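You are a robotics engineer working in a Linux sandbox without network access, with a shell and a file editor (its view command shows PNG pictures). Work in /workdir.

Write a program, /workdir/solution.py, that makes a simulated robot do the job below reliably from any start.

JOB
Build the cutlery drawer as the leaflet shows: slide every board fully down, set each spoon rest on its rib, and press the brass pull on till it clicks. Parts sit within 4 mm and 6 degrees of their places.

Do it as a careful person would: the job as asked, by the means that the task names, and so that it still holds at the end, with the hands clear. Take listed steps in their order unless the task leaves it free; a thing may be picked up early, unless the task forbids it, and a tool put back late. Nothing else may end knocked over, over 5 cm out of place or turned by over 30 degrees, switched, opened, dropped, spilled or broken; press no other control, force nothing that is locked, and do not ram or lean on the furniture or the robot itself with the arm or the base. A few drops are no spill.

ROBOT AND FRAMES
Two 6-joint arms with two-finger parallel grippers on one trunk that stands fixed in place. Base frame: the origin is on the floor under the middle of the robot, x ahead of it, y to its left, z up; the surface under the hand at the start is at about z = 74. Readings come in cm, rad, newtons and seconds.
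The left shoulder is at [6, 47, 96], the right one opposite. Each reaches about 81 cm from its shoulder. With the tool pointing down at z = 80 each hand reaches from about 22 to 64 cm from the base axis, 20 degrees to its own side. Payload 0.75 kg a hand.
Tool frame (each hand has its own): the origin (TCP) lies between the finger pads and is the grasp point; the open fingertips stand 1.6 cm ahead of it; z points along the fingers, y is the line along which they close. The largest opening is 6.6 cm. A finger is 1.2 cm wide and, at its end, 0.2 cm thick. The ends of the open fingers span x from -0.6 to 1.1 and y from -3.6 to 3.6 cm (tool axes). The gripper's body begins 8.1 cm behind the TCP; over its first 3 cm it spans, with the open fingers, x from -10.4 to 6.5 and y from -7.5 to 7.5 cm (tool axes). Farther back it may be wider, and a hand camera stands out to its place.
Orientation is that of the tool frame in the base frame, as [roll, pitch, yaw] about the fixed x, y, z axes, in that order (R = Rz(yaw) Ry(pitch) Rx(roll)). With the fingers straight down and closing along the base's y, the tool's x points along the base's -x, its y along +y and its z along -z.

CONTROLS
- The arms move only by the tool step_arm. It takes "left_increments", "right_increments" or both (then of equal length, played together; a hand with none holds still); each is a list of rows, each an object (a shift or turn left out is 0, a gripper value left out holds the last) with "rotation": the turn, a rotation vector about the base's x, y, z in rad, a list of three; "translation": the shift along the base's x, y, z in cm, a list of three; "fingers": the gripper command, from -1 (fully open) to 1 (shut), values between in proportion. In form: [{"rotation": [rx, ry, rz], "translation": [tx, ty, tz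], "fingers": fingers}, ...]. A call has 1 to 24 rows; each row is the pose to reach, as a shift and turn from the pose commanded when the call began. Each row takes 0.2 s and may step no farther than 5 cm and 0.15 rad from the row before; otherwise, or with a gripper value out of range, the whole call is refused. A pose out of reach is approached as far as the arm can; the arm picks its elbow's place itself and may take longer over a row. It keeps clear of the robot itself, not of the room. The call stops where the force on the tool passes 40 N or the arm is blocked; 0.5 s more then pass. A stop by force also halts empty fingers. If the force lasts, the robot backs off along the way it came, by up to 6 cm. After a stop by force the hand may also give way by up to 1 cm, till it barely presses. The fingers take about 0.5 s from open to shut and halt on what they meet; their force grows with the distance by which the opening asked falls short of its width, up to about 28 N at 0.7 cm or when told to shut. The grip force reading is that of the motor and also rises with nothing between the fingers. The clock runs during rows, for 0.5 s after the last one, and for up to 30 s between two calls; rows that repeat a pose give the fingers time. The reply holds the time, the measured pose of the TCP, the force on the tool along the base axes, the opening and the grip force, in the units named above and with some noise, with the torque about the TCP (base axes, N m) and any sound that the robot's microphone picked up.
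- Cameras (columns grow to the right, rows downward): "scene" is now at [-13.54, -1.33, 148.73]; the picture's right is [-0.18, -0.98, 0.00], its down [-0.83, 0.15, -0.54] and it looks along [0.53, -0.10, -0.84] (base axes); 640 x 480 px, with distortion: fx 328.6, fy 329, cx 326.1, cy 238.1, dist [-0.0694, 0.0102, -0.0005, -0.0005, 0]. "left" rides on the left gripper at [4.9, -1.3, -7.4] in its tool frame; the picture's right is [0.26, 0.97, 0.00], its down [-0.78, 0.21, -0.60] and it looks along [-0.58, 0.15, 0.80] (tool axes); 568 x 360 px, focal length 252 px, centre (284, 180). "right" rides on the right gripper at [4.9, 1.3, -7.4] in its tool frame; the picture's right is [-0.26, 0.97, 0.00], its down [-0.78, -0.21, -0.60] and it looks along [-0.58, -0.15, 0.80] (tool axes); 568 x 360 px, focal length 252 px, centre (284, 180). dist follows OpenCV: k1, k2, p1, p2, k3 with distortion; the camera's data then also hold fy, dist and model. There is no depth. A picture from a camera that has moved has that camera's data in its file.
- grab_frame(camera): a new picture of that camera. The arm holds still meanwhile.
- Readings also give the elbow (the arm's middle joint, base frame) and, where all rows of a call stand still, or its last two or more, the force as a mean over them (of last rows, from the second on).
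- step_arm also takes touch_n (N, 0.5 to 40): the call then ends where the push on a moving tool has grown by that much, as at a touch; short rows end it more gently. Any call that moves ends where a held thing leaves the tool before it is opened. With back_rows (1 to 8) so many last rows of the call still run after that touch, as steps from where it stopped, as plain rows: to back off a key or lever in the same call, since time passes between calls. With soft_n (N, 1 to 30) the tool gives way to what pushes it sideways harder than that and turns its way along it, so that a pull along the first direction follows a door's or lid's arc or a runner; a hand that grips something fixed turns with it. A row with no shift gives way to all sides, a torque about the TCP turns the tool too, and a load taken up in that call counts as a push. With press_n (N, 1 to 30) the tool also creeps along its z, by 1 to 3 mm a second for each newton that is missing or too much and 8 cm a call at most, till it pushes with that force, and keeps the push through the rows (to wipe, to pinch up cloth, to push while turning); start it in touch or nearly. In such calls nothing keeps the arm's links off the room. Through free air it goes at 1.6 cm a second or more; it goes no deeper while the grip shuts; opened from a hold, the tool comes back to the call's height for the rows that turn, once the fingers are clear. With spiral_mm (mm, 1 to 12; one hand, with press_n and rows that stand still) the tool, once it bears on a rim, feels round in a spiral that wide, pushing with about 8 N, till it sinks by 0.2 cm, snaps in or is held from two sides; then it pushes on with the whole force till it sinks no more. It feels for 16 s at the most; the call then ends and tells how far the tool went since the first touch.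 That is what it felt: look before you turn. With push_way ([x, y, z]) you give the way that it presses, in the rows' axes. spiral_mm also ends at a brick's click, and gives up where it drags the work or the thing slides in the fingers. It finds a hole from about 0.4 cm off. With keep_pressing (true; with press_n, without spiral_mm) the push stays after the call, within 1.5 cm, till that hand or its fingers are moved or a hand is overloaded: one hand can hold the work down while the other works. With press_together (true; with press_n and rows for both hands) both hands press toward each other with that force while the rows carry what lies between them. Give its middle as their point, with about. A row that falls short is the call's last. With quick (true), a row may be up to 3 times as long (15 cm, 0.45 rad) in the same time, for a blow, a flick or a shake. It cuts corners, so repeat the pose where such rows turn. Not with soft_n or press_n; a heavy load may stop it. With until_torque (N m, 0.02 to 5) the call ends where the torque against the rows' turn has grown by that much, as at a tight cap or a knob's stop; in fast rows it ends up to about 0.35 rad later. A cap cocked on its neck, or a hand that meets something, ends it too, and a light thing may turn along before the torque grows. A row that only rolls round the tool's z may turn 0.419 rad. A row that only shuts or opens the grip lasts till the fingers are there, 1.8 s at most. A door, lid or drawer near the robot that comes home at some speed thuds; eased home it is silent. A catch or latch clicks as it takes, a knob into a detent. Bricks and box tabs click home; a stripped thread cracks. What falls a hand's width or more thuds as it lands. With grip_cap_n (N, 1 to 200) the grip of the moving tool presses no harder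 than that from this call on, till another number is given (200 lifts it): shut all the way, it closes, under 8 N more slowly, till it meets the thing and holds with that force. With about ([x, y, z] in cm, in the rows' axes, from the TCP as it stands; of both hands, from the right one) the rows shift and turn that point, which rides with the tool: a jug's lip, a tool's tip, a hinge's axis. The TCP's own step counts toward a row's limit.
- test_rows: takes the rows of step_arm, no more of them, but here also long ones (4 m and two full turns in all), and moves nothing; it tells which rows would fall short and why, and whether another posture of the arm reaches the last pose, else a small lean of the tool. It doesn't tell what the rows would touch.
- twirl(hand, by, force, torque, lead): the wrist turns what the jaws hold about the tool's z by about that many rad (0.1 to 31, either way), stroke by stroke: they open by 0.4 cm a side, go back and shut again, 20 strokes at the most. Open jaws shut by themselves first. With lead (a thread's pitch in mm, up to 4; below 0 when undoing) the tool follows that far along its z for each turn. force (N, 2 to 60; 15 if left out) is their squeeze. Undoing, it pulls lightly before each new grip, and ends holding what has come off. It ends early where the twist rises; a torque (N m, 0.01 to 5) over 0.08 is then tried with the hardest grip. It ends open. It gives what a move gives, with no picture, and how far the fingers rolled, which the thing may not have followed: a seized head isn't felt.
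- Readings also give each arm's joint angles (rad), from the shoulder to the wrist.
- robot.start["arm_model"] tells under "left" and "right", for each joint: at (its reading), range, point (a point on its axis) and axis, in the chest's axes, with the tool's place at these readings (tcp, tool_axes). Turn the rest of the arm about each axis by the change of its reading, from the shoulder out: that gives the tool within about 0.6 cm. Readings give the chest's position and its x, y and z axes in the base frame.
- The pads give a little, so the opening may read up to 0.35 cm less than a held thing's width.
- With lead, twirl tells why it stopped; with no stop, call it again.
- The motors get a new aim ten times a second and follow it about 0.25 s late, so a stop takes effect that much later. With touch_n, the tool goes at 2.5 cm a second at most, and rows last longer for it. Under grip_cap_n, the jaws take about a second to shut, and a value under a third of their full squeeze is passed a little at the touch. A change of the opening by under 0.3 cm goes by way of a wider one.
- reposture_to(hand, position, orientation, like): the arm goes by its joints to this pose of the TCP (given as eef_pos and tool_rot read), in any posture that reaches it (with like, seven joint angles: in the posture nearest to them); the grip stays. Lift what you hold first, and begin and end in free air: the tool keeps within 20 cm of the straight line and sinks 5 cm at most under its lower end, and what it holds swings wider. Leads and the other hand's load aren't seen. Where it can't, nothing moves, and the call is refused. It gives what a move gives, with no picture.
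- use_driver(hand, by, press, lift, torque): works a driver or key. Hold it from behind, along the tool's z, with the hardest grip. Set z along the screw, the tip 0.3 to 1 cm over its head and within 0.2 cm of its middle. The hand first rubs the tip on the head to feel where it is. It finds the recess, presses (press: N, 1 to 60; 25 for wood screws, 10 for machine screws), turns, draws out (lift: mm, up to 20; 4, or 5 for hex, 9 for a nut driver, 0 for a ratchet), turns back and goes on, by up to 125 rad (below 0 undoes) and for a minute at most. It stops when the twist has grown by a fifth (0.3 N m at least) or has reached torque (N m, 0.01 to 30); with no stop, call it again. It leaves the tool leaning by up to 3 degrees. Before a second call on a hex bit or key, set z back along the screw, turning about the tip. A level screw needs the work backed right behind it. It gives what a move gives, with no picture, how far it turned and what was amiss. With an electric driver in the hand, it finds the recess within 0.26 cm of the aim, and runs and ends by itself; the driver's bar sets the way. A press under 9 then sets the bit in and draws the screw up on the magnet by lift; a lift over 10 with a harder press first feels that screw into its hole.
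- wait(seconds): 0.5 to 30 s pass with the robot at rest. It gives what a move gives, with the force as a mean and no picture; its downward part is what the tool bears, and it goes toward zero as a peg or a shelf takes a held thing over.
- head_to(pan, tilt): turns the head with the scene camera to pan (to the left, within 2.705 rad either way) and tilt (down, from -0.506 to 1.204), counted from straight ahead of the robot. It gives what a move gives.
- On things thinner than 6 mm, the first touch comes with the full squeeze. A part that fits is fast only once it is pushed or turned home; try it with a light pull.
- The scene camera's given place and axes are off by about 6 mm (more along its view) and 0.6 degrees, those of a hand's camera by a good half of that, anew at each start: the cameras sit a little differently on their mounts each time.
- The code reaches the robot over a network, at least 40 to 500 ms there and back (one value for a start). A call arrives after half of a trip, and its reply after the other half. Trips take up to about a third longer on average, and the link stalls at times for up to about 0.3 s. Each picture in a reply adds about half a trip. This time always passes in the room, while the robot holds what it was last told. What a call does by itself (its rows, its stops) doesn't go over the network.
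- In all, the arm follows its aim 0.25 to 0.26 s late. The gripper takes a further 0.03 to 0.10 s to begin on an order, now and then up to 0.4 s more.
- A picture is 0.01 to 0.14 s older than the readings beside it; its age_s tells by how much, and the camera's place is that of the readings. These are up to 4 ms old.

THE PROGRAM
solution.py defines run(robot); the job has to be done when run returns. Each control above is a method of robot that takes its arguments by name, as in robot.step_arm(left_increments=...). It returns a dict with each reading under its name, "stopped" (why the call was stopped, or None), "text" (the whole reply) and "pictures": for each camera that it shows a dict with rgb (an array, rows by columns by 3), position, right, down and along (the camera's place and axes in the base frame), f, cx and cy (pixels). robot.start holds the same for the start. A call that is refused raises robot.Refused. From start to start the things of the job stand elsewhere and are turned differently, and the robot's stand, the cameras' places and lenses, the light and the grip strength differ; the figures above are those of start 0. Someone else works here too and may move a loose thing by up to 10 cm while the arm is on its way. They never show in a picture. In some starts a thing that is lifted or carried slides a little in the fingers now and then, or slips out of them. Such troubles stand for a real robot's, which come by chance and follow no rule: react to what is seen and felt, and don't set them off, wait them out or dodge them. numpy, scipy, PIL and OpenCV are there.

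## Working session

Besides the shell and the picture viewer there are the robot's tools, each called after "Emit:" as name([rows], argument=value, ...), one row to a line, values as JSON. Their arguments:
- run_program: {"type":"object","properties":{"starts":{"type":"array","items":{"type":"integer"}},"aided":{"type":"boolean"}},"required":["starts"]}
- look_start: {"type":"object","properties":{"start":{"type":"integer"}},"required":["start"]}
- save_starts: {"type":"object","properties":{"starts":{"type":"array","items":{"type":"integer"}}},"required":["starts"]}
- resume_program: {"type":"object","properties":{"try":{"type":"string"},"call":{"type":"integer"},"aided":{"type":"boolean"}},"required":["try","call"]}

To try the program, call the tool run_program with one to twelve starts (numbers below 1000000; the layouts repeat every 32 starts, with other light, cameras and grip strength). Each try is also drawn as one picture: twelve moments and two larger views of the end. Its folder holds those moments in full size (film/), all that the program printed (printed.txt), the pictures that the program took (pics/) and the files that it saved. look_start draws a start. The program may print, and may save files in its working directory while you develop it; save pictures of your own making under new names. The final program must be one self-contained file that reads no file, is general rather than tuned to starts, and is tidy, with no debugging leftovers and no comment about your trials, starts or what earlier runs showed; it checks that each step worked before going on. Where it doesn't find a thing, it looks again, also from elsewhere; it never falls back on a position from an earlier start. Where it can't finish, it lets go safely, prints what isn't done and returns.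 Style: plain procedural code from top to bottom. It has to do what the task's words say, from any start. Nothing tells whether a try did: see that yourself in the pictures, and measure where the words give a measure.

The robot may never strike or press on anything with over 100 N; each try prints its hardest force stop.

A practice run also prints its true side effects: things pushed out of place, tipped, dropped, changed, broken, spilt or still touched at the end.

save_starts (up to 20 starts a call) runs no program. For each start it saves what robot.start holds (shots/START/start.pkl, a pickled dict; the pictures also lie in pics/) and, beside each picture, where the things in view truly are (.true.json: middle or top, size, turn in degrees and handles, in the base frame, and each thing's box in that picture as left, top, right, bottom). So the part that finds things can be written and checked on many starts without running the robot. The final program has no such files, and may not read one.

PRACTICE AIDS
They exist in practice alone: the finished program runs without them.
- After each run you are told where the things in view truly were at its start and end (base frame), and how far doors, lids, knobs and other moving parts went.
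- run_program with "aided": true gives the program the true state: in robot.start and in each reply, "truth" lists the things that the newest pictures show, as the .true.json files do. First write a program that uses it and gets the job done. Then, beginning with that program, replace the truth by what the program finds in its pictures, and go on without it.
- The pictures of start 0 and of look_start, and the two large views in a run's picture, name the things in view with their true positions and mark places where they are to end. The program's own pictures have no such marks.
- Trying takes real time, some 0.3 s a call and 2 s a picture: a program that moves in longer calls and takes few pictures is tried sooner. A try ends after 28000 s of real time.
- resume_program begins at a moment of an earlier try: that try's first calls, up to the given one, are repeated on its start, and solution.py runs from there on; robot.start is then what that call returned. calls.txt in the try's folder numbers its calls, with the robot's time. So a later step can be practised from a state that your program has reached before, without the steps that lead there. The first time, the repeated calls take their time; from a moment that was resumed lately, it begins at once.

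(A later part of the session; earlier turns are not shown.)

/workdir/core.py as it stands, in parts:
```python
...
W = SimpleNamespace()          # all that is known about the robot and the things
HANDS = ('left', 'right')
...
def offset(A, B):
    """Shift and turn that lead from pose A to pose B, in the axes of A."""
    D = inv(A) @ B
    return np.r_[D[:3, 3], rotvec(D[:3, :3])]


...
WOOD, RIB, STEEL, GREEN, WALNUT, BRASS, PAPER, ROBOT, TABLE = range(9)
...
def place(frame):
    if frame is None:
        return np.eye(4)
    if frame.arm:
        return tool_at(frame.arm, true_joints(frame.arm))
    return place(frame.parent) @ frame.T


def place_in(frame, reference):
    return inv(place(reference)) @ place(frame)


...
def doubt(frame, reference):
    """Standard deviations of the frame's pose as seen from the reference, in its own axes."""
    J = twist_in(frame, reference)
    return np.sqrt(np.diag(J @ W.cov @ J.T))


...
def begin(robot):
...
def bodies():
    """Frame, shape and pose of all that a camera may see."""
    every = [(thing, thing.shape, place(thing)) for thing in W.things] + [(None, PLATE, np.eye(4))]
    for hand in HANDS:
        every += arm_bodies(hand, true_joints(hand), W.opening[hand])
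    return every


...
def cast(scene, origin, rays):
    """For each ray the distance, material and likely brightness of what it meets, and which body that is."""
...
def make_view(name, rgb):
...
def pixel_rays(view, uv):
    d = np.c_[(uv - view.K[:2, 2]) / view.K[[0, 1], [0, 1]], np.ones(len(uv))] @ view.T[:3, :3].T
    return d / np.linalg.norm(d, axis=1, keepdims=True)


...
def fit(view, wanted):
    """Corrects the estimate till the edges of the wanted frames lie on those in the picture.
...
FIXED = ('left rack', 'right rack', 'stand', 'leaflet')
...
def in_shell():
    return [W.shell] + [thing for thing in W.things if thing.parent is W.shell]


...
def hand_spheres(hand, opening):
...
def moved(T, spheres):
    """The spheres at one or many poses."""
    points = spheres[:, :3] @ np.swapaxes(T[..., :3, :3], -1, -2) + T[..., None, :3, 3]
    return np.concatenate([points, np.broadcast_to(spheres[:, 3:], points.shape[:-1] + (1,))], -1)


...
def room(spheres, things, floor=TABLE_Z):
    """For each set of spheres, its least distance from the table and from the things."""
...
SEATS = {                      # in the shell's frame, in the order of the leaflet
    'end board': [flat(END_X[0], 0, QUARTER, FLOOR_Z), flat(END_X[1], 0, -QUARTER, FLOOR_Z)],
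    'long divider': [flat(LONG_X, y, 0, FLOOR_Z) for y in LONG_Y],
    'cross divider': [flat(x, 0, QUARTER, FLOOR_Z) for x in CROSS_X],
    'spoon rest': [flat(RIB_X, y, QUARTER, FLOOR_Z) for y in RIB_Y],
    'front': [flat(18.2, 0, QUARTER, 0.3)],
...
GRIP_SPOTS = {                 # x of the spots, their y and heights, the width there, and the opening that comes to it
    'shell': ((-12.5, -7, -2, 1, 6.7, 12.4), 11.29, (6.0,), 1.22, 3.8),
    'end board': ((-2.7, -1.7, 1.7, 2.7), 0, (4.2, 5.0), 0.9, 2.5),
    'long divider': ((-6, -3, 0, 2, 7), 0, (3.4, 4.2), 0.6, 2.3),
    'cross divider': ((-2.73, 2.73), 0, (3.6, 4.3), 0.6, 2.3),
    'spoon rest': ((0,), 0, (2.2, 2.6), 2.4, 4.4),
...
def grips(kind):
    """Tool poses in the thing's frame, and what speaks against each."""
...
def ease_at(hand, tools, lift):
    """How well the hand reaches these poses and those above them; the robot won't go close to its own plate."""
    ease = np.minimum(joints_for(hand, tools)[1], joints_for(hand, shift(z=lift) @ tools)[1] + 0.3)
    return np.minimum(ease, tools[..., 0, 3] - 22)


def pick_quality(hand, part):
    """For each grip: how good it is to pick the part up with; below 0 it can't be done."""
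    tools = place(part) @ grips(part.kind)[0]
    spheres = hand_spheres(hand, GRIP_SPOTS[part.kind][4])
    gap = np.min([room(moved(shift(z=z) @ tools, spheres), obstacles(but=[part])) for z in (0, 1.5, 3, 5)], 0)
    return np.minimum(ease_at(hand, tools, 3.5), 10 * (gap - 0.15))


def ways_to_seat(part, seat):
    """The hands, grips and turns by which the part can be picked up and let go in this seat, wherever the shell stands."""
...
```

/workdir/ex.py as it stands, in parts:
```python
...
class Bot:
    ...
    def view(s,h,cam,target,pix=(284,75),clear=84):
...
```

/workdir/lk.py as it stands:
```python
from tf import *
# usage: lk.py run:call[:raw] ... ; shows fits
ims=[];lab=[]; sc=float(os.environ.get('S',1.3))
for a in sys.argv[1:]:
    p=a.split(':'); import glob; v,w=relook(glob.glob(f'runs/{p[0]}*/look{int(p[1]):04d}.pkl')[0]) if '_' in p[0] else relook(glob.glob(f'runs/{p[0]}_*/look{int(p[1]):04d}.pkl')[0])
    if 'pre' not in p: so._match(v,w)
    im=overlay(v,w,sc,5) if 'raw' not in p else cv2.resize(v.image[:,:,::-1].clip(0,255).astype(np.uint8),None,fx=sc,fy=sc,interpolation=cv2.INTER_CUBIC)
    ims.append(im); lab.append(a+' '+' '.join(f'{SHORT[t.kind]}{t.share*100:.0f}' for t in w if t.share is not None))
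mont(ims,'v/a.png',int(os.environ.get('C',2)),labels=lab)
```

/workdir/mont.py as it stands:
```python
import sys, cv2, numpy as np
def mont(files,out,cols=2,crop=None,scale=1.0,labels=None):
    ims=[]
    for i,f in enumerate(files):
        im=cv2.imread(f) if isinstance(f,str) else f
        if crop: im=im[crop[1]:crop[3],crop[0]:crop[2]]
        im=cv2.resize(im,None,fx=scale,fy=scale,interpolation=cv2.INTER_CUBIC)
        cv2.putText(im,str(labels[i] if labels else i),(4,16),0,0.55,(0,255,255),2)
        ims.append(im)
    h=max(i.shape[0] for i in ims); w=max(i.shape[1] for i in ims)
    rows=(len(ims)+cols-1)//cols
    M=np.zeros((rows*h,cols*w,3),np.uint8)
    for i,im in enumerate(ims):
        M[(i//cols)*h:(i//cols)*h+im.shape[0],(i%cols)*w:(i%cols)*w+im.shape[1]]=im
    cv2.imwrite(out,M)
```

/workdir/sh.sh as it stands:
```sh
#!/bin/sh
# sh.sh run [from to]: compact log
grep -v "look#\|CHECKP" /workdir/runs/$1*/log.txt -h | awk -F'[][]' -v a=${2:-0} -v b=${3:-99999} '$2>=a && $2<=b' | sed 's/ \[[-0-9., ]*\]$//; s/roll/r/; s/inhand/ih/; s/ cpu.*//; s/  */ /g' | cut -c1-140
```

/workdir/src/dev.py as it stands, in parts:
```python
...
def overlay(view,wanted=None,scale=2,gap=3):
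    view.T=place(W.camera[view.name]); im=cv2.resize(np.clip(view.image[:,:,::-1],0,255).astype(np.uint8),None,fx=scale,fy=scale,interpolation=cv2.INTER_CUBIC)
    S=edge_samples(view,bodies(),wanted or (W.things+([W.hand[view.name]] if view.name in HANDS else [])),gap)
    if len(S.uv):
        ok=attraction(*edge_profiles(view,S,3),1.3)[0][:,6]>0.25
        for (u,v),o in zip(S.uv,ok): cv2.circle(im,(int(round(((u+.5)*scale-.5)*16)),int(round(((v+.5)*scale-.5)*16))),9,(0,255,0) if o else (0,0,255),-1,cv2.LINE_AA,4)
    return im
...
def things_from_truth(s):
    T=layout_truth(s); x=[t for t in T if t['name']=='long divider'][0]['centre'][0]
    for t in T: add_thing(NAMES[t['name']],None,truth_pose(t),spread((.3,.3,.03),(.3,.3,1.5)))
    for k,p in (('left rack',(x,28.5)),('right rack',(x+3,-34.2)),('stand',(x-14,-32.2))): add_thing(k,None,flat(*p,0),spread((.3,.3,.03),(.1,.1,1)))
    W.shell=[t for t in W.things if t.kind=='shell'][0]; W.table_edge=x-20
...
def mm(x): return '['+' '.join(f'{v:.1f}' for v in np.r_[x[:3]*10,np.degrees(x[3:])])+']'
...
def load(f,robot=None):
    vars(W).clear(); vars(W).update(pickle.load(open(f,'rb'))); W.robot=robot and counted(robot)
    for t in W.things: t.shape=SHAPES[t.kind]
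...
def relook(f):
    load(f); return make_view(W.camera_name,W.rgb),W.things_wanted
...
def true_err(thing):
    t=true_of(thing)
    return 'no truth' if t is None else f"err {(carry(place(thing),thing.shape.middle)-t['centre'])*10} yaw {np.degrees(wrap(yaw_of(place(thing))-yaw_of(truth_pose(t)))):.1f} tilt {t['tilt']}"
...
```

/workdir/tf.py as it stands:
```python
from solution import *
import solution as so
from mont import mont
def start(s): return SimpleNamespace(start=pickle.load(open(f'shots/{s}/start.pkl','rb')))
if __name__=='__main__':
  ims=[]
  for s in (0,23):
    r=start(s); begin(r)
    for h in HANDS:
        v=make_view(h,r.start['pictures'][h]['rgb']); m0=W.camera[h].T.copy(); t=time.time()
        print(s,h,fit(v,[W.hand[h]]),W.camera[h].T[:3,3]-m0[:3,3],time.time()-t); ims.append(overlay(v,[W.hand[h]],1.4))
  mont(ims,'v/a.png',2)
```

```bash
cd /workdir; for s in 33 36 39; do echo == $s; ./sh.sh 028_start$s; done
```

```text
== 33
[10] better_shell_path -> ndarray
[65] slide_shell -> None
[65] SHELL [34.32 -9.33] 95.37932014937451 goal [34.32 -9.33] 95.37932014937451
[65] WAY front right 0 [-0.45 0. -0.89 4. 0. 7.03] real 45
[83] pick -> True
[103] bring<g x 6.4 y -4.5 -5.7 z 84.6 106.2 r 0.9 ih -4.0 sh 0.88
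[114] bring<g x 2.6 y -7.7 -6.1 z 40.8 40.2 r -0.3 ih -4.1 sh 0.72
[114] bring -> True
[118] put_front<put_in x 1.6 y -0.6 -0.7 z 42.8 39.0 r 0.9 ih -4.1 sh 0.69
[132] sink<put_front x 0.5 y -0.9 -0.6 z 21.8 25.9 r 1.0 ih -6.6 sh 0.64
[136] put_front<put_in x -0.3 y -1.8 -1.8 z 0.6 0.7 r -0.5 ih -6.7 sh 0.65
[136] put_in -> True
[142] leave -> None
[144] DONE [-0.2 -0.6 0.0 2.1 -0.0 -0.2] true in shell [17.89 -0.07 4.3 ] tilt 3 est
[163] better_shell_path -> None
[163] NO PATH
== 36
[9] WAY front right 0 [ 0. 0. -1. 0. 0. 7.2] real 1
[23] pick -> True
[34] bring<g x -3.0 y -7.6 -6.3 z 99.7 98.0 r -0.7 ih 0.2 sh 0.92
[43] bring<g x 1.9 y -7.8 -11.8 z 42.4 41.3 r 0.0 ih 0.2 sh 0.87
[43] bring -> True
[46] put_front<put_in x 0.9 y -0.5 -0.8 z 43.3 40.3 r 2.1 ih 0.2 sh 0.83
[58] sink<put_front x -0.2 y -1.1 -0.9 z 24.0 21.2 r 1.8 ih -0.0 sh 0.84
[62] put_front<put_in x 1.0 y -0.7 -1.2 z -0.5 0.2 r -0.1 ih -0.1 sh 0.74
[62] put_in -> True
[66] leave -> None
[68] DONE [0.4 0.3 -0.1 1.0 -0.0 -0.4] true in shell [17.84 0.04 4.3 ] tilt 1 est
[80] WAY pull right 0 [ 0. 0. -1. 0. -1. 2.2] real 57
[95] pick -> True
[108] bring<g x -3.3 y 1.8 2.3 z 59.0 57.5 r 0.2 ih -0.1 sh 1.10
[127] bring<g x 2.3 y -1.5 -1.6 z 25.2 25.1 r 0.1 ih -0.2 sh 0.92
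[127] bring -> True
[140] sink<put_pull x -0.9 y -0.9 -1.1 z 6.2 5.1 r 0.2 ih 0.5 sh 1.18
[142] centre<put_pull x 1.0 y -1.0 -1.6 z 5.6 5.0 r 0.0 ih 0.5 sh 1.16
[144] centre<put_pull x 0.4 y -0.9 -1.7 z 6.0 5.0 r -0.0 ih 0.7 sh 1.17
[146] centre<put_pull x 0.5 y -0.6 -1.4 z 6.2 5.2 r 0.1 ih 0.6 sh 1.17
[148] centre<put_pull x 0.5 y -0.6 -1.3 z 6.3 5.3 r 0.1 ih 0.6 sh 1.15
[150] centre<put_pull x 0.4 y -0.5 -1.2 z 6.5 5.5 r 0.1 ih 0.7 sh 1.14
[150] put_in -> True
[154] leave -> None
[155] DONE [0.0 -0.7 0.2 -0.1 -0.1 0.3] true in shell [19.34 0.05 7.7 ] tilt 3 est
== 39
[9] WAY front right 0 [ 0. 0. -1. 0. 0. 7.2] real 1
[22] pick -> True
[34] bring<g x -3.7 y -5.9 -6.1 z 110.8 92.7 r 0.2 ih 3.3 sh 0.57
[47] bring<g x -3.8 y -5.9 -6.0 z 111.2 93.1 r 0.2 ih 3.3 sh 0.36
[59] bring<g x -7.2 y -2.7 -7.4 z 117.0 100.6 r 0.8 ih 3.0 sh 0.52
[69] bring<g x -0.2 y -12.4 -9.7 z 36.2 37.8 r -1.5 ih 2.5 sh 0.80
[69] bring -> True
[74] hover<put_in x -0.4 y -8.8 -7.9 z 40.8 41.1 r -0.7 ih 2.3 sh 0.85
[77] put_front<put_in x 0.9 y -1.5 -0.4 z 42.9 37.8 r 1.0 ih 3.6 sh 0.82
[90] sink<put_front x 4.8 y -3.6 -0.8 z 9.5 37.0 r 0.6 ih -3.4 sh 0.74
[94] withdraw<put_in x 6.3 y -2.2 2.3 z 47.9 79.2 r 0.9 ih -4.1 sh 0.84
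[98] hover<put_in x -2.3 y -8.4 -8.5 z 40.9 41.1 r -0.4 ih -4.3 sh 0.86
[102] put_front<put_in x -0.8 y -1.3 1.0 z 41.1 40.3 r 1.4 ih -3.7 sh 0.90
[114] sink<put_front x 3.9 y -2.4 0.2 z 10.3 37.4 r 1.2 ih -9.4 sh 0.77
[119] withdraw<put_in x 5.1 y -1.8 1.4 z 46.1 77.8 r 1.2 ih -10.4 sh 0.87
[125] put_in<g x 10.0 y -5.3 -1.2 z 44.1 69.5 r 1.3 ih -9.0 sh 0.91
[129] hover<put_in x -0.3 y -6.2 -7.9 z 42.3 41.8 r -0.1 ih -9.0 sh 0.96
[133] put_front<put_in x 1.7 y -0.8 -0.3 z 41.5 42.8 r 1.5 ih -9.1 sh 0.98
[145] sink<put_front x -0.5 y -0.8 -1.1 z 28.9 16.2 r 1.7 ih -6.2 sh 0.95
[149] withdraw<put_in x 2.1 y -0.6 -0.8 z 67.2 42.0 r 1.5 ih -3.5 sh 0.97
[153] hover<put_in x 0.9 y -4.8 -3.9 z 41.6 43.0 r 0.6 ih -3.6 sh 0.94
[156] put_front<put_in x -1.3 y -1.2 -0.7 z 43.2 41.7 r 1.4 ih -3.5 sh 0.95
[169] sink<put_front x -1.6 y -0.9 -1.0 z 27.2 16.3 r 1.6 ih -1.4 sh 0.95
[173] withdraw<put_in x 0.7 y -0.7 -0.8 z 59.6 49.6 r 1.6 ih -1.6 sh 0.98
[182] put_in<g x -0.3 y -2.3 -3.7 z 56.4 51.8 r 2.0 ih -2.9 sh 0.81
[185] hover<put_in x -1.3 y -7.7 -6.6 z 41.0 40.8 r 0.4 ih -3.1 sh 0.82
[188] put_front<put_in x 0.9 y -1.6 -3.3 z 39.2 41.9 r 1.7 ih -3.1 sh 0.79
[200] sink<put_front x 1.7 y -1.4 -2.2 z 21.9 19.0 r 2.0 ih -1.8 sh 0.91
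[204] put_front<put_in x 0.8 y -1.7 -1.6 z 0.1 -1.3 r 0.1 ih -2.3 sh 0.77
[204] put_in -> True
[208] leave -> None
[210] DONE [0.2 -0.8 -0.1 0.3 0.1 0.0] true in shell [17.85 -0.1 4.3 ] tilt 0 est
[222] WAY pull right 0 [ 0. 0. -1. 0. -1. 2.2] real 185
[237] pick -> True
[250] bring<g x -8.6 y -6.8 -8.3 z 60.3 58.2 r 0.2 ih 2.4 sh 0.84
[262] bring<g x 5.5 y -2.8 -2.0 z 26.0 27.3 r 0.3 ih 1.3 sh 0.72
[262] bring -> True
[268] hover<put_in x 1.1 y 1.4 1.5 z 25.6 25.8 r 0.3 ih 1.3 sh 0.73
[280] sink<put_pull x 0.7 y 2.4 2.5 z 15.6 16.8 r 0.7 ih 0.3 sh 0.74
[283] withdraw<put_in x -0.6 y 0.5 0.8 z 31.9 31.9 r 0.3 ih 1.4 sh 0.69
[285] hover<put_in x 1.2 y 0.9 0.7 z 23.9 24.1 r 0.1 ih 1.4 sh 0.73
[297] sink<put_pull x -0.9 y 1.2 1.0 z 5.6 5.2 r 0.1 ih 1.7 sh 0.76
[300] centre<put_pull x 0.2 y 1.5 1.3 z 5.5 5.5 r 0.2 ih 1.6 sh 0.72
[300] put_in -> True
[304] leave -> None
[305] DONE [-0.5 0.1 0.0 -0.0 0.0 0.0] true in shell [17.49 0.14 7.7 ] tilt 13 est
```

```bash
cd /workdir; for s in 20 0 8; do echo == $s; ./sh.sh 028_start$s | grep -v "<\|pick -> True\|bring -> True\|leave\|slide_shell\|ndarray\|enter -> True\|put_in -> True" | sed 's/true in shell//; s/ est//' | cut -c1-95; done; ./sh.sh 028_start20 780 | grep "<"
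```

```text
== 20
[45] SHELL [39.15 0.66] 8.506282925042347 goal [39.15 0.66] 8.506282925042347
[45] WAY end board left 0 [ 0. 0. -1. -2.7 0. 4.2] real 42
[126] DONE [0.2 0.0 0.1 -0.3 0.0 0.0]  [-15.95 0.02 3.9 ] tilt 0
[139] WAY end board left 1 [ 0.59 0. -0.81 -2.7 0. 3.89] real 118
[217] DONE [0.3 0.5 0.1 0.2 0.0 -0.1]  [15.15 -0.01 3.9 ] tilt 0
[229] WAY long divider left 2 [ 0. 0. -1. 0. 0. 3.4] real 189
[296] DONE [-0.6 0.2 0.0 0.1 -0.0 0.0]  [-0.44 5.51 3.3 ] tilt 0
[308] WAY long divider left 1 [ 0.16 0. -0.99 0. 0. 3.38] real 253
[388] DONE [0.1 -0.3 0.1 -0.2 -0.0 0.1]  [-0.4 0.06 3.3 ] tilt 0
[399] WAY long divider left 0 [ 0.45 0. -0.89 -3. 0. 3.23] real 329
[468] DONE [0.5 -0.1 0.1 0.8 -0.0 0.1]  [-0.37 -5.5 3.3 ] tilt 0
[526] SHELL [ 40.2 -11.62] -16.098472757740797 goal [ 40.2 -11.62] -16.098472757740797
[526] WAY cross divider right 0 [ 0. 0. -1. -2.73 0. 3.6 ] real 450
[611] DONE [0.9 -0.1 -0.0 0.2 0.0 -0.1]  [3.9 0.18 3.3 ] tilt 0
[628] WAY cross divider right 1 [ 0. 0. -1. -2.73 0. 4.3 ] real 532
[731] DONE [1.0 0.4 -0.0 0.1 0.0 -0.0]  [9.31 0.17 3.3 ] tilt 0
[746] WAY spoon rest right 0 [ 0. 0. -1. 0. 0. 2.2] real 615
[824] DONE [1.5 -0.6 0.3 0.0 -0.2 0.2]  [-9.36 -7.99 2.2 ] tilt 0
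[842] WAY spoon rest right 1 [ 0. 0. -1. 0. 0. 2.2] real 678
[957] DONE [-0.4 -0.7 0.3 0.2 -0.1 0.9]  [-9.35 -2.58 2.2 ] tilt 0
[972] WAY spoon rest right 2 [ 0. 0. -1. 0. 0. 2.2] real 782
[1056] DONE [0.0 -0.2 0.0 0.1 0.0 0.6]  [-9.37 2.93 2.2 ] tilt 0
[1070] better_shell_path -> None
[1070] NO PATH
== 0
[76] SHELL [42.8 -3.15] 51.912864973409 goal [39.19 2.44] 4.762917321191497
[76] WAY end board left 1 [ 0.16 0. -0.99 -1.7 0. 4.18] real 68
[137] DONE [-0.2 -0.2 0.1 -0.2 0.1 0.2]  [15.2 0.2 3.9] tilt 0
[150] WAY end board left 0 [-0.59 0. -0.81 2.7 0. 3.89] real 125
[212] STOP None ["left hand out of reach, approached as far as the arm can: row 8 (row 8: the a
[236] enter -> False
[282] DONE [2.2 0.4 0.0 0.5 -0.0 -0.1]  [-15.92 -0.2 4. ] tilt 0
[299] WAY long divider left 2 [-0.31 0. -0.95 2. 0. 3.32] real 253
[388] DONE [-0.1 -0.2 -0.1 0.2 -0.0 0.0]  [-0.44 5.37 3.3 ] tilt 0
[521] SHELL [40.69 -2.92] 132.54311413701367 goal [40.69 -2.92] 132.54311413701367
[521] WAY long divider left 0 [-0.16 0. -0.99 2. 0. 3.38] real 470
[609] DONE [-0.6 -0.3 -0.0 -0.5 -0.0 0.0]  [-0.45 -5.32 3.3 ] tilt 0
[621] WAY long divider left 1 [-0.31 0. -0.95 0. 0. 3.32] real 550
[704] DONE [-0.4 -0.3 0.0 -0.1 -0.0 0.2]  [-0.5 0.05 3.3 ] tilt 0
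[746] SHELL [39.93 -5.09] 129.52044848860996 goal [39.93 -5.09] 129.52044848860996
[746] WAY cross divider right 0 [ 0. 0. -1. 2.73 0. 3.6 ] real 648
[838] DONE [-0.3 0.2 -0.1 -0.3 -0.0 0.0]  [3.83 0.05 3.3 ] tilt 1
[850] WAY cross divider right 1 [ 0. 0. -1. -2.73 0. 4.3 ] real 722
[947] DONE [-0.4 0.1 0.1 0.1 -0.0 -0.0]  [ 9.37 -0.03 3.3 ] tilt 0
[964] WAY spoon rest right 1 [ 0. 0. -1. 0. 0. 2.2] real 807
[1047] DONE [-1.1 0.5 0.3 -0.2 0.4 0.0]  [-9.4 -2.95 2.2 ] tilt 0
[1061] WAY spoon rest right 2 [ 0. 0. -1. 0. 0. 2.2] real 877
[1142] DONE [-0.6 0.3 0.4 -0.0 -0.0 0.4]  [-9.31 2.59 2.2 ] tilt 0
[1155] WAY spoon rest right 0 [-0.16 0. -0.99 0. 0. 2.18] real 938
[1244] DONE [-0.3 0.7 0.3 -0.6 0.0 0.8]  [-9.43 -8.28 2.2 ] tilt 0
[1256] better_shell_path -> None
[1256] NO PATH
== 8
[138] SHELL [37.27 -1.04] -109.93966180836573 goal [37.27 -1.04] -109.93966180836573
[138] WAY end board left 0 [ 0. 0. -1. 1.7 0. 4.2] real 132
[221] DONE [0.4 -0.2 -0.0 0.2 0.0 -0.0]  [-15.98 0.04 4. ] tilt 0
[337] SHELL [39.01 -6.73] 120.74002385480306 goal [39.01 -6.73] 120.74002385480306
[337] WAY end board left 1 [ 0. 0. -1. -1.7 0. 4.2] real 314
[407] DONE [0.2 -0.9 0.3 -0.2 -0.0 0.2]  [15.11 -0.1 3.9 ] tilt 0
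[420] WAY long divider left 0 [-0.31 0. -0.95 2. 0. 3.32] real 376
[503] DONE [1.0 -0.1 0.1 0.3 -0.0 0.0]  [-0.33 -5.4 3.3 ] tilt 0
[517] WAY long divider left 1 [-0.31 0. -0.95 0. 0. 3.32] real 454
[600] DONE [-0.7 -0.2 0.0 -0.3 -0.0 0.1]  [-0.5 -0.05 3.3 ] tilt 0
[617] WAY long divider left 2 [-0.31 0. -0.95 0. 0. 3.32] real 536
[720] STOP None ['left hand out of reach, approached as far as the arm can: row 7 (row 7: joint
[742] DONE [0.9 -0.2 0.0 0.3 -0.0 0.1]  [-0.29 5.54 3.3 ] tilt 1
[797] SHELL [40.73 -7.16] 122.04085625908642 goal [40.73 -7.16] 122.04085625908642
[797] WAY cross divider right 0 [ 0. 0. -1. -2.73 0. 3.6 ] real 673
[881] DONE [-0.2 -0.6 0.0 -0.0 0.0 -0.0]  [3.74 0.07 3.3 ] tilt 0
[894] WAY cross divider right 1 [ 0. 0. -1. -2.73 0. 4.3 ] real 744
[980] DONE [-0.7 0.0 0.1 0.1 0.0 0.0]  [ 9.35 -0.11 3.3 ] tilt 0
[996] WAY spoon rest right 1 [ 0. 0. -1. 0. 0. 2.2] real 820
[1084] DONE [-0.7 0.8 0.4 -0.1 -0.0 0.7]  [-9.37 -2.86 2.2 ] tilt 0
[1096] WAY spoon rest right 2 [ 0. 0. -1. 0. 0. 2.2] real 888
[1174] DONE [0.2 0.5 0.4 -0.3 -0.2 0.1]  [-9.32 2.72 2.2 ] tilt 0
[1186] WAY spoon rest right 0 [ 0.16 0. -0.99 0. 0. 2.18] real 948
[1266] DONE [-0.3 -0.2 0.3 -0.3 -0.1 -0.6]  [-9.42 -8.07 2.2 ] tilt 0
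[1278] better_shell_path -> None
[1278] NO PATH
[782] bring<g x 5.0 y 1.8 2.1 z 95.6 96.0 r -0.1 ih -0.6 sh 0.79
[789] bring<g x 1.9 y -1.4 -1.6 z 59.3 58.9 r -0.3 ih -0.2 sh 0.77
[802] sink<put_rest x 0.2 y 0.4 0.1 z 37.9 37.0 r 0.2 ih 0.2 sh 0.86
[805] put_rest<put_in x 1.6 y -0.5 -0.5 z 14.7 15.0 r -0.0 ih -0.2 sh 0.74
[818] sink<put_rest x 1.5 y -0.0 -0.5 z 0.5 2.1 r 0.0 ih -1.7 sh 0.00
[883] bring<g x -0.3 y -0.5 -0.4 z 93.6 94.0 r 0.2 ih -0.2 sh 0.97
[911] bring<g x 0.7 y 1.1 1.0 z 61.8 61.7 r -0.1 ih 0.1 sh 0.89
[923] sink<put_rest x -1.3 y 0.4 0.3 z 39.4 38.3 r -0.3 ih 0.7 sh 0.85
[940] put_rest<put_in x 0.0 y 0.7 0.8 z 12.8 12.9 r -0.0 ih 0.4 sh 0.95
[952] sink<put_rest x 0.2 y -0.1 -0.3 z 1.6 1.6 r -0.1 ih 0.3 sh 0.91
[1000] bring<g x 0.9 y 0.1 0.2 z 96.9 98.1 r 0.1 ih 0.0 sh 0.92
[1019] bring<g x 1.4 y -0.2 0.1 z 60.1 59.9 r -0.2 ih 0.5 sh 0.80
[1031] sink<put_rest x 0.2 y 0.6 0.7 z 39.6 39.2 r -0.1 ih 0.7 sh 0.83
[1038] put_rest<put_in x 1.0 y -0.9 -0.6 z 13.9 14.8 r -0.1 ih -0.4 sh 0.57
[1050] sink<put_rest x 1.3 y -0.3 -0.3 z 1.2 2.2 r 0.1 ih -0.4 sh 0.00
```

```bash
cd /workdir; grep "look#" runs/028_start39/log.txt | tail -18 | cut -c1-80; cat > t1.py <<'E'
from tf import *
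for r,c in (('028_start20',9),('028_start0',9),('028_start8',9),('028_start33',11)):
    load(f'runs/{r}/ck_{c}.pkl')
    kind='pull' if c==11 else 'spoon rest'
    part=[t for t in W.things if t.kind==kind and t.seat is None][0]
    print(r,place(part)[:3,3],[ (h,pick_quality(h,part).max().round(2), ease_at(h,place(part)@grips(kind)[0],3.5).max().round(2)) for h in HANDS])
    ways=ways_to_seat(part,0 if c==11 else 3); print(len(ways))
    poses=grips(kind)[0]; built=[(t.shape,place_in(t,W.shell)) for t in in_shell()]
    for seat in ((0,3) if c==9 else (0,)): print(seat,room(moved(SEATS[kind][seat]@poses,hand_spheres('right',GRIP_SPOTS[kind][3]+.8)),built,0).round(2))
E
python t1.py
```

```text
[204]   look#87 left F77 S78 s4.3
[210]   look#91 left S80 F83 s3.8
[210]   look#92 right S87 F70 s3.5
[222]   look#98 scene S78 E83 E91 L85 L89 L86 C88 C92 r83 r80 r81 r86 F65 P133 s
[226]   look#100 right S85 C102 C94 F79 P127 s2.6
[229]   look#102 right C113 C112 F62 P117 s1.3
[237]   look#107 right S89 C101 C95 F76 P127 s1.6
[250]   look#111 left P84 S104 F82 s5.4
[262]   look#115 right P113 S82 F67 s3.0
[262]   look#116 left P72 S87 F66 s6.1
[268]   look#119 left P73 S88 F58 s1.6
[280]   look#123 left P74 S86 F64 s2.1
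[283]   look#125 left P69 S88 F20 s1.1
[285]   look#127 left P73 S88 F20 s0.5
[297]   look#131 left P76 S86 F16 s0.9
[300]   look#133 left P72 S87 F17 s0.7
[305]   look#137 left S86 F21 P26 s0.6
[305]   look#138 right S70 F67 P19 s1.5
028_start20 [ 64.45 -24.91  74.01] [('left', np.float64(-22.27), np.float64(-22.27)), ('right', np.float64(-3.87), np.float64(-3.87))]
0
0 [-1.39 -1.3  -0.76 -0.12  0.36  0.14 -0.47 -1.07 -1.11 -1.53 -1.45 -0.87 -0.35  0.34  0.29 -0.31 -0.94 -1.25 -1.39 -0.99 -0.52 -0.01  0.36  0.36 -0.13 -0.67 -1.1  -1.53
 -1.14 -0.69 -0.18  0.36  0.36 -0.   -0.59 -1.14]
3 [-1.13 -0.97 -0.39  0.21  0.34 -0.35 -0.87 -1.45 -1.53 -0.99 -1.05 -0.53  0.06  0.54 -0.12 -0.76 -1.3  -1.39 -1.12 -0.57 -0.05  0.35  0.37 -0.18 -0.69 -1.14 -1.53 -0.98
 -0.65 -0.16  0.32  0.54 -0.01 -0.52 -0.99 -1.39]
028_start0 [ 66.91 -43.97  74.02] [('left', np.float64(-37.99), np.float64(-37.99)), ('right', np.float64(1.22), np.float64(1.22))]
0
0 [-1.39 -1.3  -0.76 -0.12  0.34  0.15 -0.47 -1.07 -1.13 -1.53 -1.45 -0.87 -0.35  0.33  0.3  -0.31 -0.93 -1.27 -1.39 -0.99 -0.52 -0.01  0.33  0.34 -0.13 -0.68 -1.13 -1.53
 -1.14 -0.69 -0.18  0.33  0.33 -0.   -0.59 -1.14]
3 [-1.26 -0.92 -0.32  0.29  0.34 -0.35 -0.87 -1.45 -1.53 -1.12 -1.08 -0.48  0.14  0.54 -0.12 -0.76 -1.3  -1.39 -1.16 -0.61 -0.02  0.49  0.37 -0.18 -0.69 -1.14 -1.53 -1.12
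 -0.69 -0.14  0.43  0.54 -0.01 -0.52 -0.99 -1.39]
028_start8 [ 59.71 -45.45  74.03] [('left', np.float64(-43.73), np.float64(-43.73)), ('right', np.float64(-5.17), np.float64(7.67))]
0
0 [-1.39 -1.3  -0.76 -0.12  0.39  0.17 -0.44 -1.06 -1.14 -1.53 -1.45 -0.87 -0.35  0.34  0.32 -0.29 -0.91 -1.28 -1.39 -0.99 -0.52 -0.01  0.4   0.39 -0.11 -0.66 -1.14 -1.53
 -1.14 -0.69 -0.18  0.37  0.4   0.02 -0.57 -1.12]
3 [-1.17 -1.02 -0.39  0.21  0.34 -0.35 -0.87 -1.45 -1.53 -1.03 -1.1  -0.54  0.06  0.54 -0.12 -0.76 -1.3  -1.39 -1.16 -0.62 -0.07  0.39  0.37 -0.18 -0.69 -1.14 -1.53 -1.02
 -0.7  -0.18  0.36  0.54 -0.01 -0.52 -0.99 -1.39]
028_start33 [ 50.69 -21.18  73.99] [('left', np.float64(-16.97), np.float64(-13.03)), ('right', np.float64(-15.18), np.float64(7.8))]
0
0 [0.98 0.98 0.99 0.99 0.99 0.99 0.99 0.99 0.99 0.99 0.99 0.99 0.99 1.   0.99 0.99 0.98 0.98]
```

```bash
cd /workdir; rm -f v/a.png; S=1.0 C=2 python lk.py 028_start39:107 028_start39:111 028_start39:116 028_start39:116:raw 028_start39:123 028_start39:137:raw
```

```text
(no output)
```

View /workdir/v/a.png

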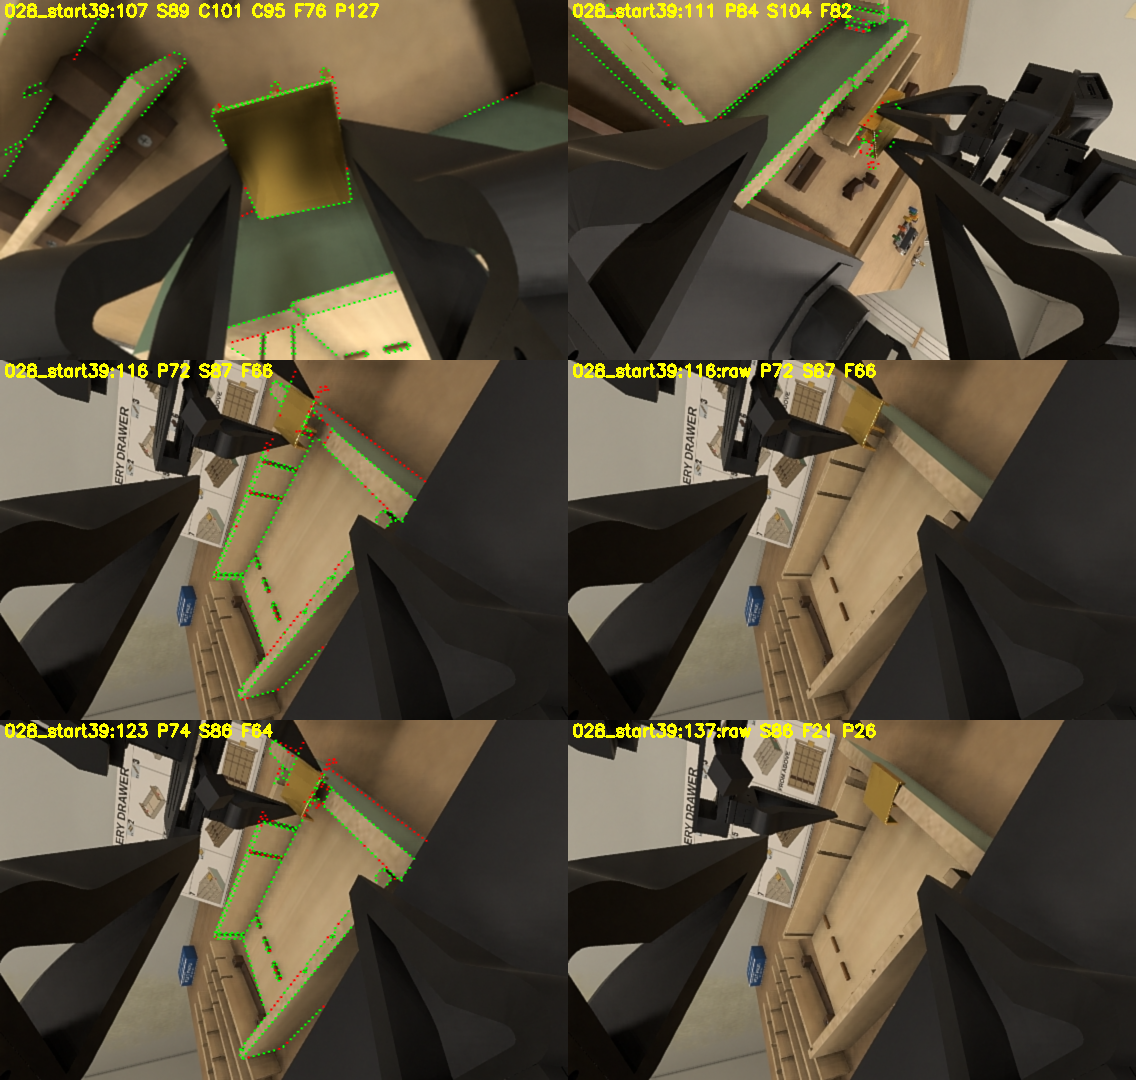

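```bash
cd /workdir; rm -f v/a.png; python - <<'E'
import cv2
from mont import mont
ims=[cv2.imread(f'shots/{s}/pics/000_scene.png')[10:250,60:620] for s in (2,5,9,10,13,16,18,21,25,29)]
mont(ims,'v/a.png',2,labels=[str(s) for s in (2,5,9,10,13,16,18,21,25,29)])
E
ls shots | wc -l; du -sh runs; df -h . | tail -1
```

```text
32
2.5G	runs
/dev/vda        252G  4.0G   78G   5% /
```

View /workdir/v/a.png

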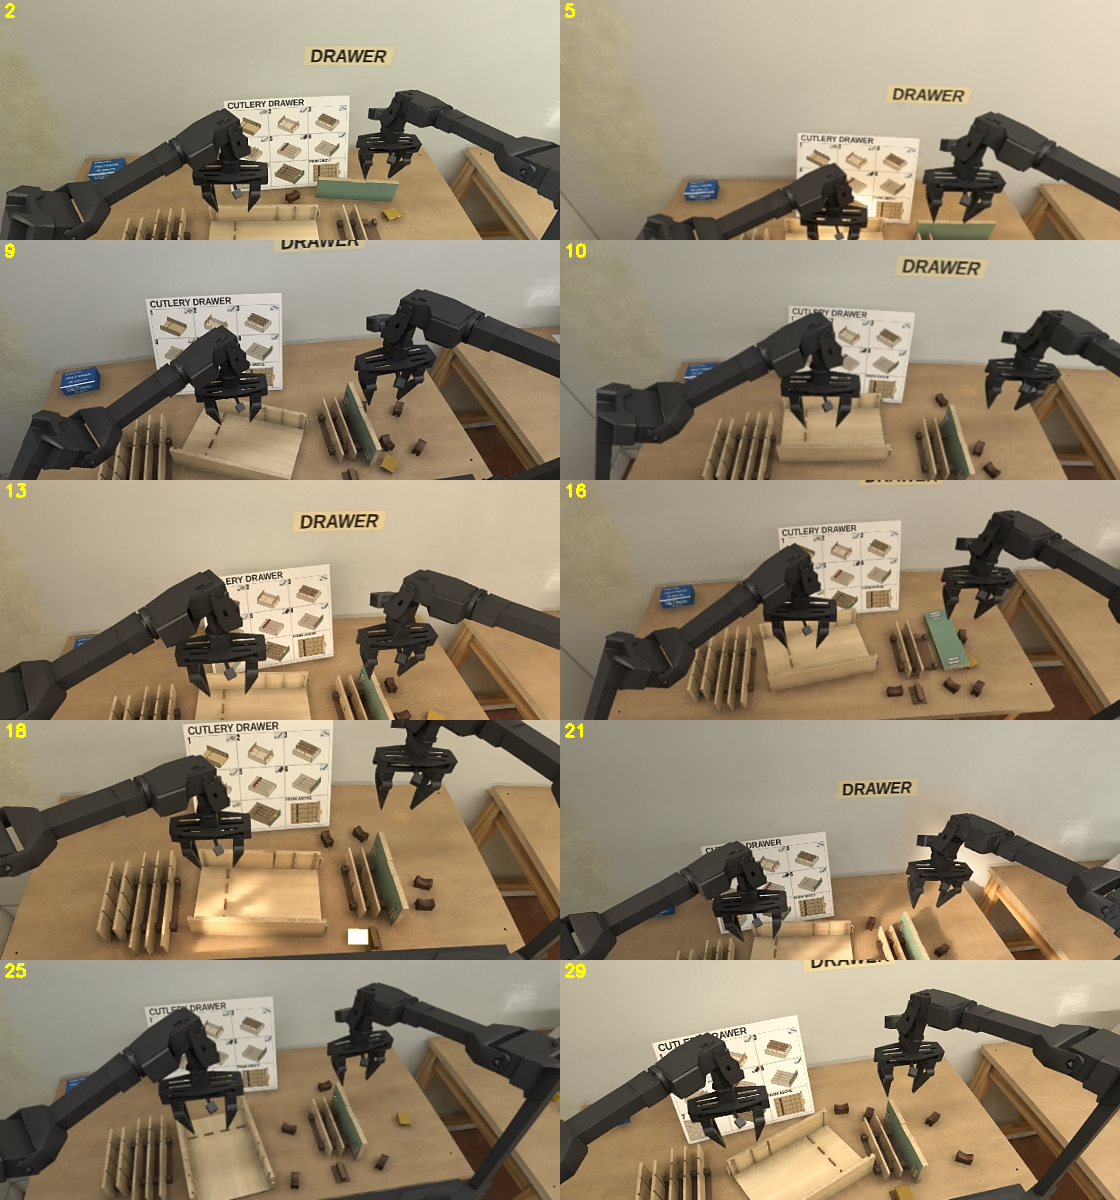

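```bash
cd /workdir; cat > t2.py <<'E'
from tf import *
import glob
def stats(view,tag,out):
    view.T=place(W.camera[view.name]); w,h=view.size
    uv=np.stack(np.meshgrid(np.arange(0,w,1.),np.arange(0,h,1.)),-1).reshape(-1,2) if view.name=='scene' else np.stack(np.meshgrid(np.arange(0,w,3.),np.arange(0,h,3.)),-1).reshape(-1,2)
    sh=(h,w) if view.name=='scene' else (len(np.arange(0,h,3)),len(np.arange(0,w,3)))
    rays=pixel_rays(view,uv); d,m,l,who=cast(bodies(),view.T[:3,3],rays); p=view.T[:3,3]+rays*(d-3)[:,None]
    m[(m==TABLE)&~((p[:,0]>30)&(p[:,0]<70)&(np.abs(p[:,1]+10)<45))]=-1
    c=np.log(view.image[uv[:,1].astype(int),uv[:,0].astype(int)]+4); f=np.c_[c[:,0]-c[:,1],c[:,1]-c[:,2],c.mean(1)]
    M=m.reshape(sh); res={}
    for k in (TABLE,WOOD,GREEN,WALNUT,BRASS,ROBOT,PAPER):
        mk=ndimage.binary_erosion(M==k,iterations=2).ravel()
        if mk.sum()>8: res[k]=f[mk]
    if TABLE in res and len(res[TABLE])>200:
        ref=np.median(res[TABLE],0)
        for k,v in res.items(): out.setdefault(k,[]).append(np.percentile(v-ref,[15,50,85],axis=0))
        out.setdefault('ref',[]).append(np.array([ref]*3))
out={}
for s in range(32):
    r=start(s); begin(r); things_from_truth(s); v=make_view('scene',r.start['pictures']['scene']['rgb']); fit(v,[t for t in W.things if t.kind not in FIXED]); stats(v,s,out)
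def show(out):
    for k,v in out.items():
        v=np.array(v); print(k,len(v),'median: min',v[:,1].min(0),'mid',np.median(v[:,1],0),'max',v[:,1].max(0),'| 15%',np.median(v[:,0],0),'85%',np.median(v[:,2],0))
show(out); print(np.array(out[BRASS])[:,1].T)
out={}
for f in sorted(glob.glob('runs/028_start*/look*.pkl'))[::4]:
    v,w=relook(f)
    if v.name!='scene' and '39/' not in f: stats(v,f,out)
show(out)
E
python t2.py
```

```text
8 32 median: min [ 0.  0. -0.] mid [0. 0. 0.] max [0. 0. 0.] | 15% [-0.01 -0.02 -0.17] 85% [0.01 0.01 0.1 ]
0 32 median: min [-0.06 -0.06  0.06] mid [-0.05 -0.04  0.17] max [-0.01 -0.01  0.31] | 15% [-0.07 -0.07 -0.26] 85% [-0.01  0.01  0.36]
3 32 median: min [-0.37 -0.16 -0.62] mid [-0.31 -0.09 -0.37] max [-0.27 -0.05  0.38] | 15% [-0.32 -0.11 -0.61] 85% [-0.28 -0.08 -0.26]
4 32 median: min [ 0.04 -0.05 -0.95] mid [ 0.05 -0.03 -0.82] max [ 0.09  0.01 -0.57] | 15% [ 0.03 -0.08 -1.21] 85% [ 0.12  0.05 -0.51]
5 32 median: min [-0.23 -0.38 -0.36] mid [ 0.01  0.45 -0.07] max [0.04 0.51 0.77] | 15% [ 0.01  0.4  -0.14] 85% [ 0.03  0.47 -0.05]
7 32 median: min [-0.21 -0.33 -0.73] mid [-0.18 -0.3  -0.55] max [-0.16 -0.28 -0.39] | 15% [-0.19 -0.31 -0.97] 85% [-0.14 -0.22 -0.25]
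ref 32 median: min [0.15 0.26 4.6 ] mid [0.22 0.35 4.79] max [0.26 0.41 4.96] | 15% [0.22 0.35 4.79] 85% [0.22 0.35 4.79]
6 17 median: min [-0.2  -0.29  0.46] mid [-0.16 -0.24  0.52] max [-0.14 -0.23  0.62] | 15% [-0.16 -0.25  0.1 ] 85% [-0.11 -0.15  0.57]
[[ 0.02  0.02  0.    0.03  0.04  0.    0.01  0.04  0.01  0.02  0.03  0.01  0.02  0.    0.02  0.03 -0.04  0.03 -0.23  0.01  0.   -0.03  0.03  0.03  0.02  0.01  0.01
   0.01  0.01  0.03  0.01  0.01]
 [ 0.45  0.46  0.44  0.51  0.46  0.42  0.46  0.48  0.43  0.45  0.46  0.44  0.46  0.44  0.45  0.48  0.24  0.46 -0.38  0.44  0.45  0.45  0.46  0.45  0.45  0.45  0.44
   0.45  0.44  0.47  0.46  0.45]
 [-0.06 -0.09  0.01 -0.22 -0.33 -0.36 -0.06 -0.15 -0.01 -0.12 -0.24 -0.01 -0.12  0.05  0.03 -0.13 -0.07 -0.22  0.77 -0.01  0.01 -0.13 -0.14 -0.24 -0.03 -0.07 -0.28
  -0.03  0.06 -0.18  0.02 -0.04]]
8 119 median: min [ 0.  0. -0.] mid [0. 0. 0.] max [0. 0. 0.] | 15% [-0.01 -0.02 -0.13] 85% [0.01 0.02 0.1 ]
0 113 median: min [-0.1  -0.12 -0.56] mid [-0.04 -0.03  0.13] max [0.04 0.11 0.83] | 15% [-0.06 -0.07 -0.24] 85% [0.   0.04 0.33]
7 119 median: min [-0.18 -0.3  -1.46] mid [-0.12 -0.19 -1.02] max [-0.04 -0.08 -0.52] | 15% [-0.17 -0.28 -1.39] 85% [-0.05 -0.07 -0.29]
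ref 119 median: min [0.12 0.27 4.26] mid [0.2  0.33 4.71] max [0.28 0.4  5.25] | 15% [0.2  0.33 4.71] 85% [0.2  0.33 4.71]
4 85 median: min [-0.05 -0.19 -1.3 ] mid [ 0.06 -0.04 -0.75] max [0.19 0.12 0.02] | 15% [ 0.03 -0.07 -1.05] 85% [ 0.09  0.02 -0.46]
3 33 median: min [-0.37 -0.17 -0.83] mid [-0.32 -0.1  -0.25] max [-0.25 -0.04  0.01] | 15% [-0.34 -0.12 -0.42] 85% [-0.3  -0.08 -0.17]
5 10 median: min [-0.18 -0.32 -0.82] mid [ 0.03  0.46 -0.08] max [0.2  0.86 0.7 ] | 15% [ 0.02  0.43 -0.61] 85% [0.05 0.55 0.15]
6 7 median: min [-0.16 -0.24  0.2 ] mid [-0.15 -0.21  0.28] max [-0.11 -0.14  0.88] | 15% [-0.16 -0.24  0.19] 85% [-0.04 -0.01  0.5 ]
```

```bash
cd /workdir; rm -f v/a.png; cat > t1.py <<'E'
from tf import *
ims=[]
for c in (111,):
  v,w=relook(f'runs/028_start39/look{c:04d}.pkl'); part=w[0]
  print('doubt part|shell',mm(doubt(part,W.shell)),'part|cam',mm(doubt(part,W.camera['left'])),'part|hand',mm(doubt(part,W.hand['right'])), 'truth',true_err(part),true_err(W.shell))
  p0=place_in(part,W.shell); ims.append(overlay(v,w+[W.hand['right']],2,4)[:500,300:1000])
  for k in range(6):
    v,w=relook(f'runs/028_start39/look{c:04d}.pkl'); W.random=np.random.default_rng(k); sh=fit(v,w); print(np.round(sh,2),mm(offset(p0,place_in(w[0],W.shell))),v.surprise)
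  v,w=relook(f'runs/028_start39/look{c:04d}.pkl'); sh=fit(v,w+[W.hand['right']]); print(sh,mm(offset(p0,place_in(w[0],W.shell))),v.surprise);ims.append(overlay(v,w+[W.hand['right']],2,4)[:500,300:1000])
mont(ims,'v/a.png',2)
E
python t1.py; grep "look#" runs/028_start39/log.txt | sed -n 4,12p
```

```text
doubt part|shell [1.9 1.4 2.2 0.7 3.6 0.4] part|cam [2.8 2.5 3.2 0.9 3.7 0.6] part|hand [1.2 0.2 1.8 0.7 3.6 0.3] truth err [ 1.35 -1.02  0.16] yaw -0.3 tilt 1 err [ 0.43  1.88 -0.66] yaw -0.4 tilt 0
[0.63 0.46 0.19] [-0.3 0.3 -0.6 -0.1 -0.0 -0.1] 1.5456320310303848
[0.64 0.47 0.18] [-0.4 0.3 -0.6 -0.1 0.2 -0.1] 1.5399613716367118
[0.62 0.45 0.19] [-0.1 0.1 1.6 0.0 1.7 0.0] 1.8917541391302048
[0.64 0.45 0.18] [-0.3 0.3 -0.7 -0.1 0.3 -0.1] 1.5303965684619656
[0.64 0.46 0.18] [-0.4 0.3 -0.6 -0.1 0.1 -0.1] 1.523202329978617
[0.59 0.45 0.2 ] [-0.3 0.4 0.6 -0.1 1.2 0.0] 1.7462591788830617
[np.float64(0.6243481726016641), np.float64(0.45166199058718554), np.float64(0.19638110277361406), np.float64(0.29575300216674805)] [0.2 -0.2 1.1 -0.0 1.9 0.1] 2.077031513524799
[16]   look#10 right C86 C95 r64 r97 r100 F94 s1.5
[22]   look#14 right C85 C98 r68 r94 F70 s1.4
[34]   look#18 left F57 S47 s2.8
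[47]   look#22 left F36 S20 s1.9
[59]   look#26 left F52 S54 s2.5
[69]   look#29 right F37 S86 s1.2
[69]   look#30 left F80 S47 s3.2
[74]   look#33 left F85 S45 s1.4
[77]   look#35 left F82 S39 s2.9
```

```bash
cd /workdir; rm -f v/a.png; S=1.0 C=2 python lk.py 028_start39:18:pre 028_start39:18 028_start39:22:pre 028_start39:30; cat > t1.py <<'E'
from tf import *
for c in (18,22,30,111):
  v,w=relook(f'runs/028_start39/look{c:04d}.pkl'); print(c,W.q['left'],W.arm['left'].T*1000,mm(doubt(W.camera['left'],W.shell)), W.camera['left'].T[:3,3])
v,w=relook(f'runs/028_start39/look0018.pkl')
for k in range(6):
    v,w=relook(f'runs/028_start39/look0018.pkl'); W.random=np.random.default_rng(k); sh=fit(v,w); print(np.round(sh,2),v.surprise,W.arm['left'].T*1000)
E
python t1.py
```

```text
18 [0.84 0.87 0.88 0.84 0.94 2.05] [0. 0. 0. 0. 0. 0.] [7.8 4.9 12.4 1.9 2.0 1.8] [ 5.19 -1.2  -7.62]
22 [ 1.52  0.61  1.46 -1.22  0.92  0.38] [ 12.62  21.16   3.12  -7.03  -8.59 -43.7 ] [3.6 4.1 2.9 1.1 1.2 0.8] [ 5.18 -1.19 -7.61]
30 [0.68 0.93 0.81 1.07 1.29 1.12] [ 19.17  15.31   2.98 -37.1  -16.23 -32.13] [2.0 1.8 1.6 0.4 0.4 0.4] [ 5.16 -1.24 -7.62]
111 [ 1.44  0.46  1.65 -1.11  0.72 -0.  ] [ 32.42  12.73  -0.42 -68.64 -21.29 -23.58] [1.8 1.8 1.6 0.4 0.4 0.3] [ 5.18 -1.26 -7.6 ]
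[0.57 0.47] 2.132612321410754 [ -2.62  -1.56  -1.2  -17.64  13.88 -36.41]
[0.57 0.46] 2.0544158225189526 [ -2.96  -1.51  -1.2  -16.92  14.44 -36.78]
[0.57 0.47] 2.1052975773362643 [ -2.59  -1.73  -0.99 -17.78  13.74 -36.29]
[0.64 0.48] 3.2997165239138586 [ 10.76   7.48   2.12 -25.31  -9.15 -53.18]
[0.57 0.47] 2.1326123155165657 [ -2.62  -1.56  -1.2  -17.64  13.88 -36.41]
[0.63 0.49] 2.5274031521218276 [  5.96  14.01  -0.56 -15.99  -8.61 -52.78]
```

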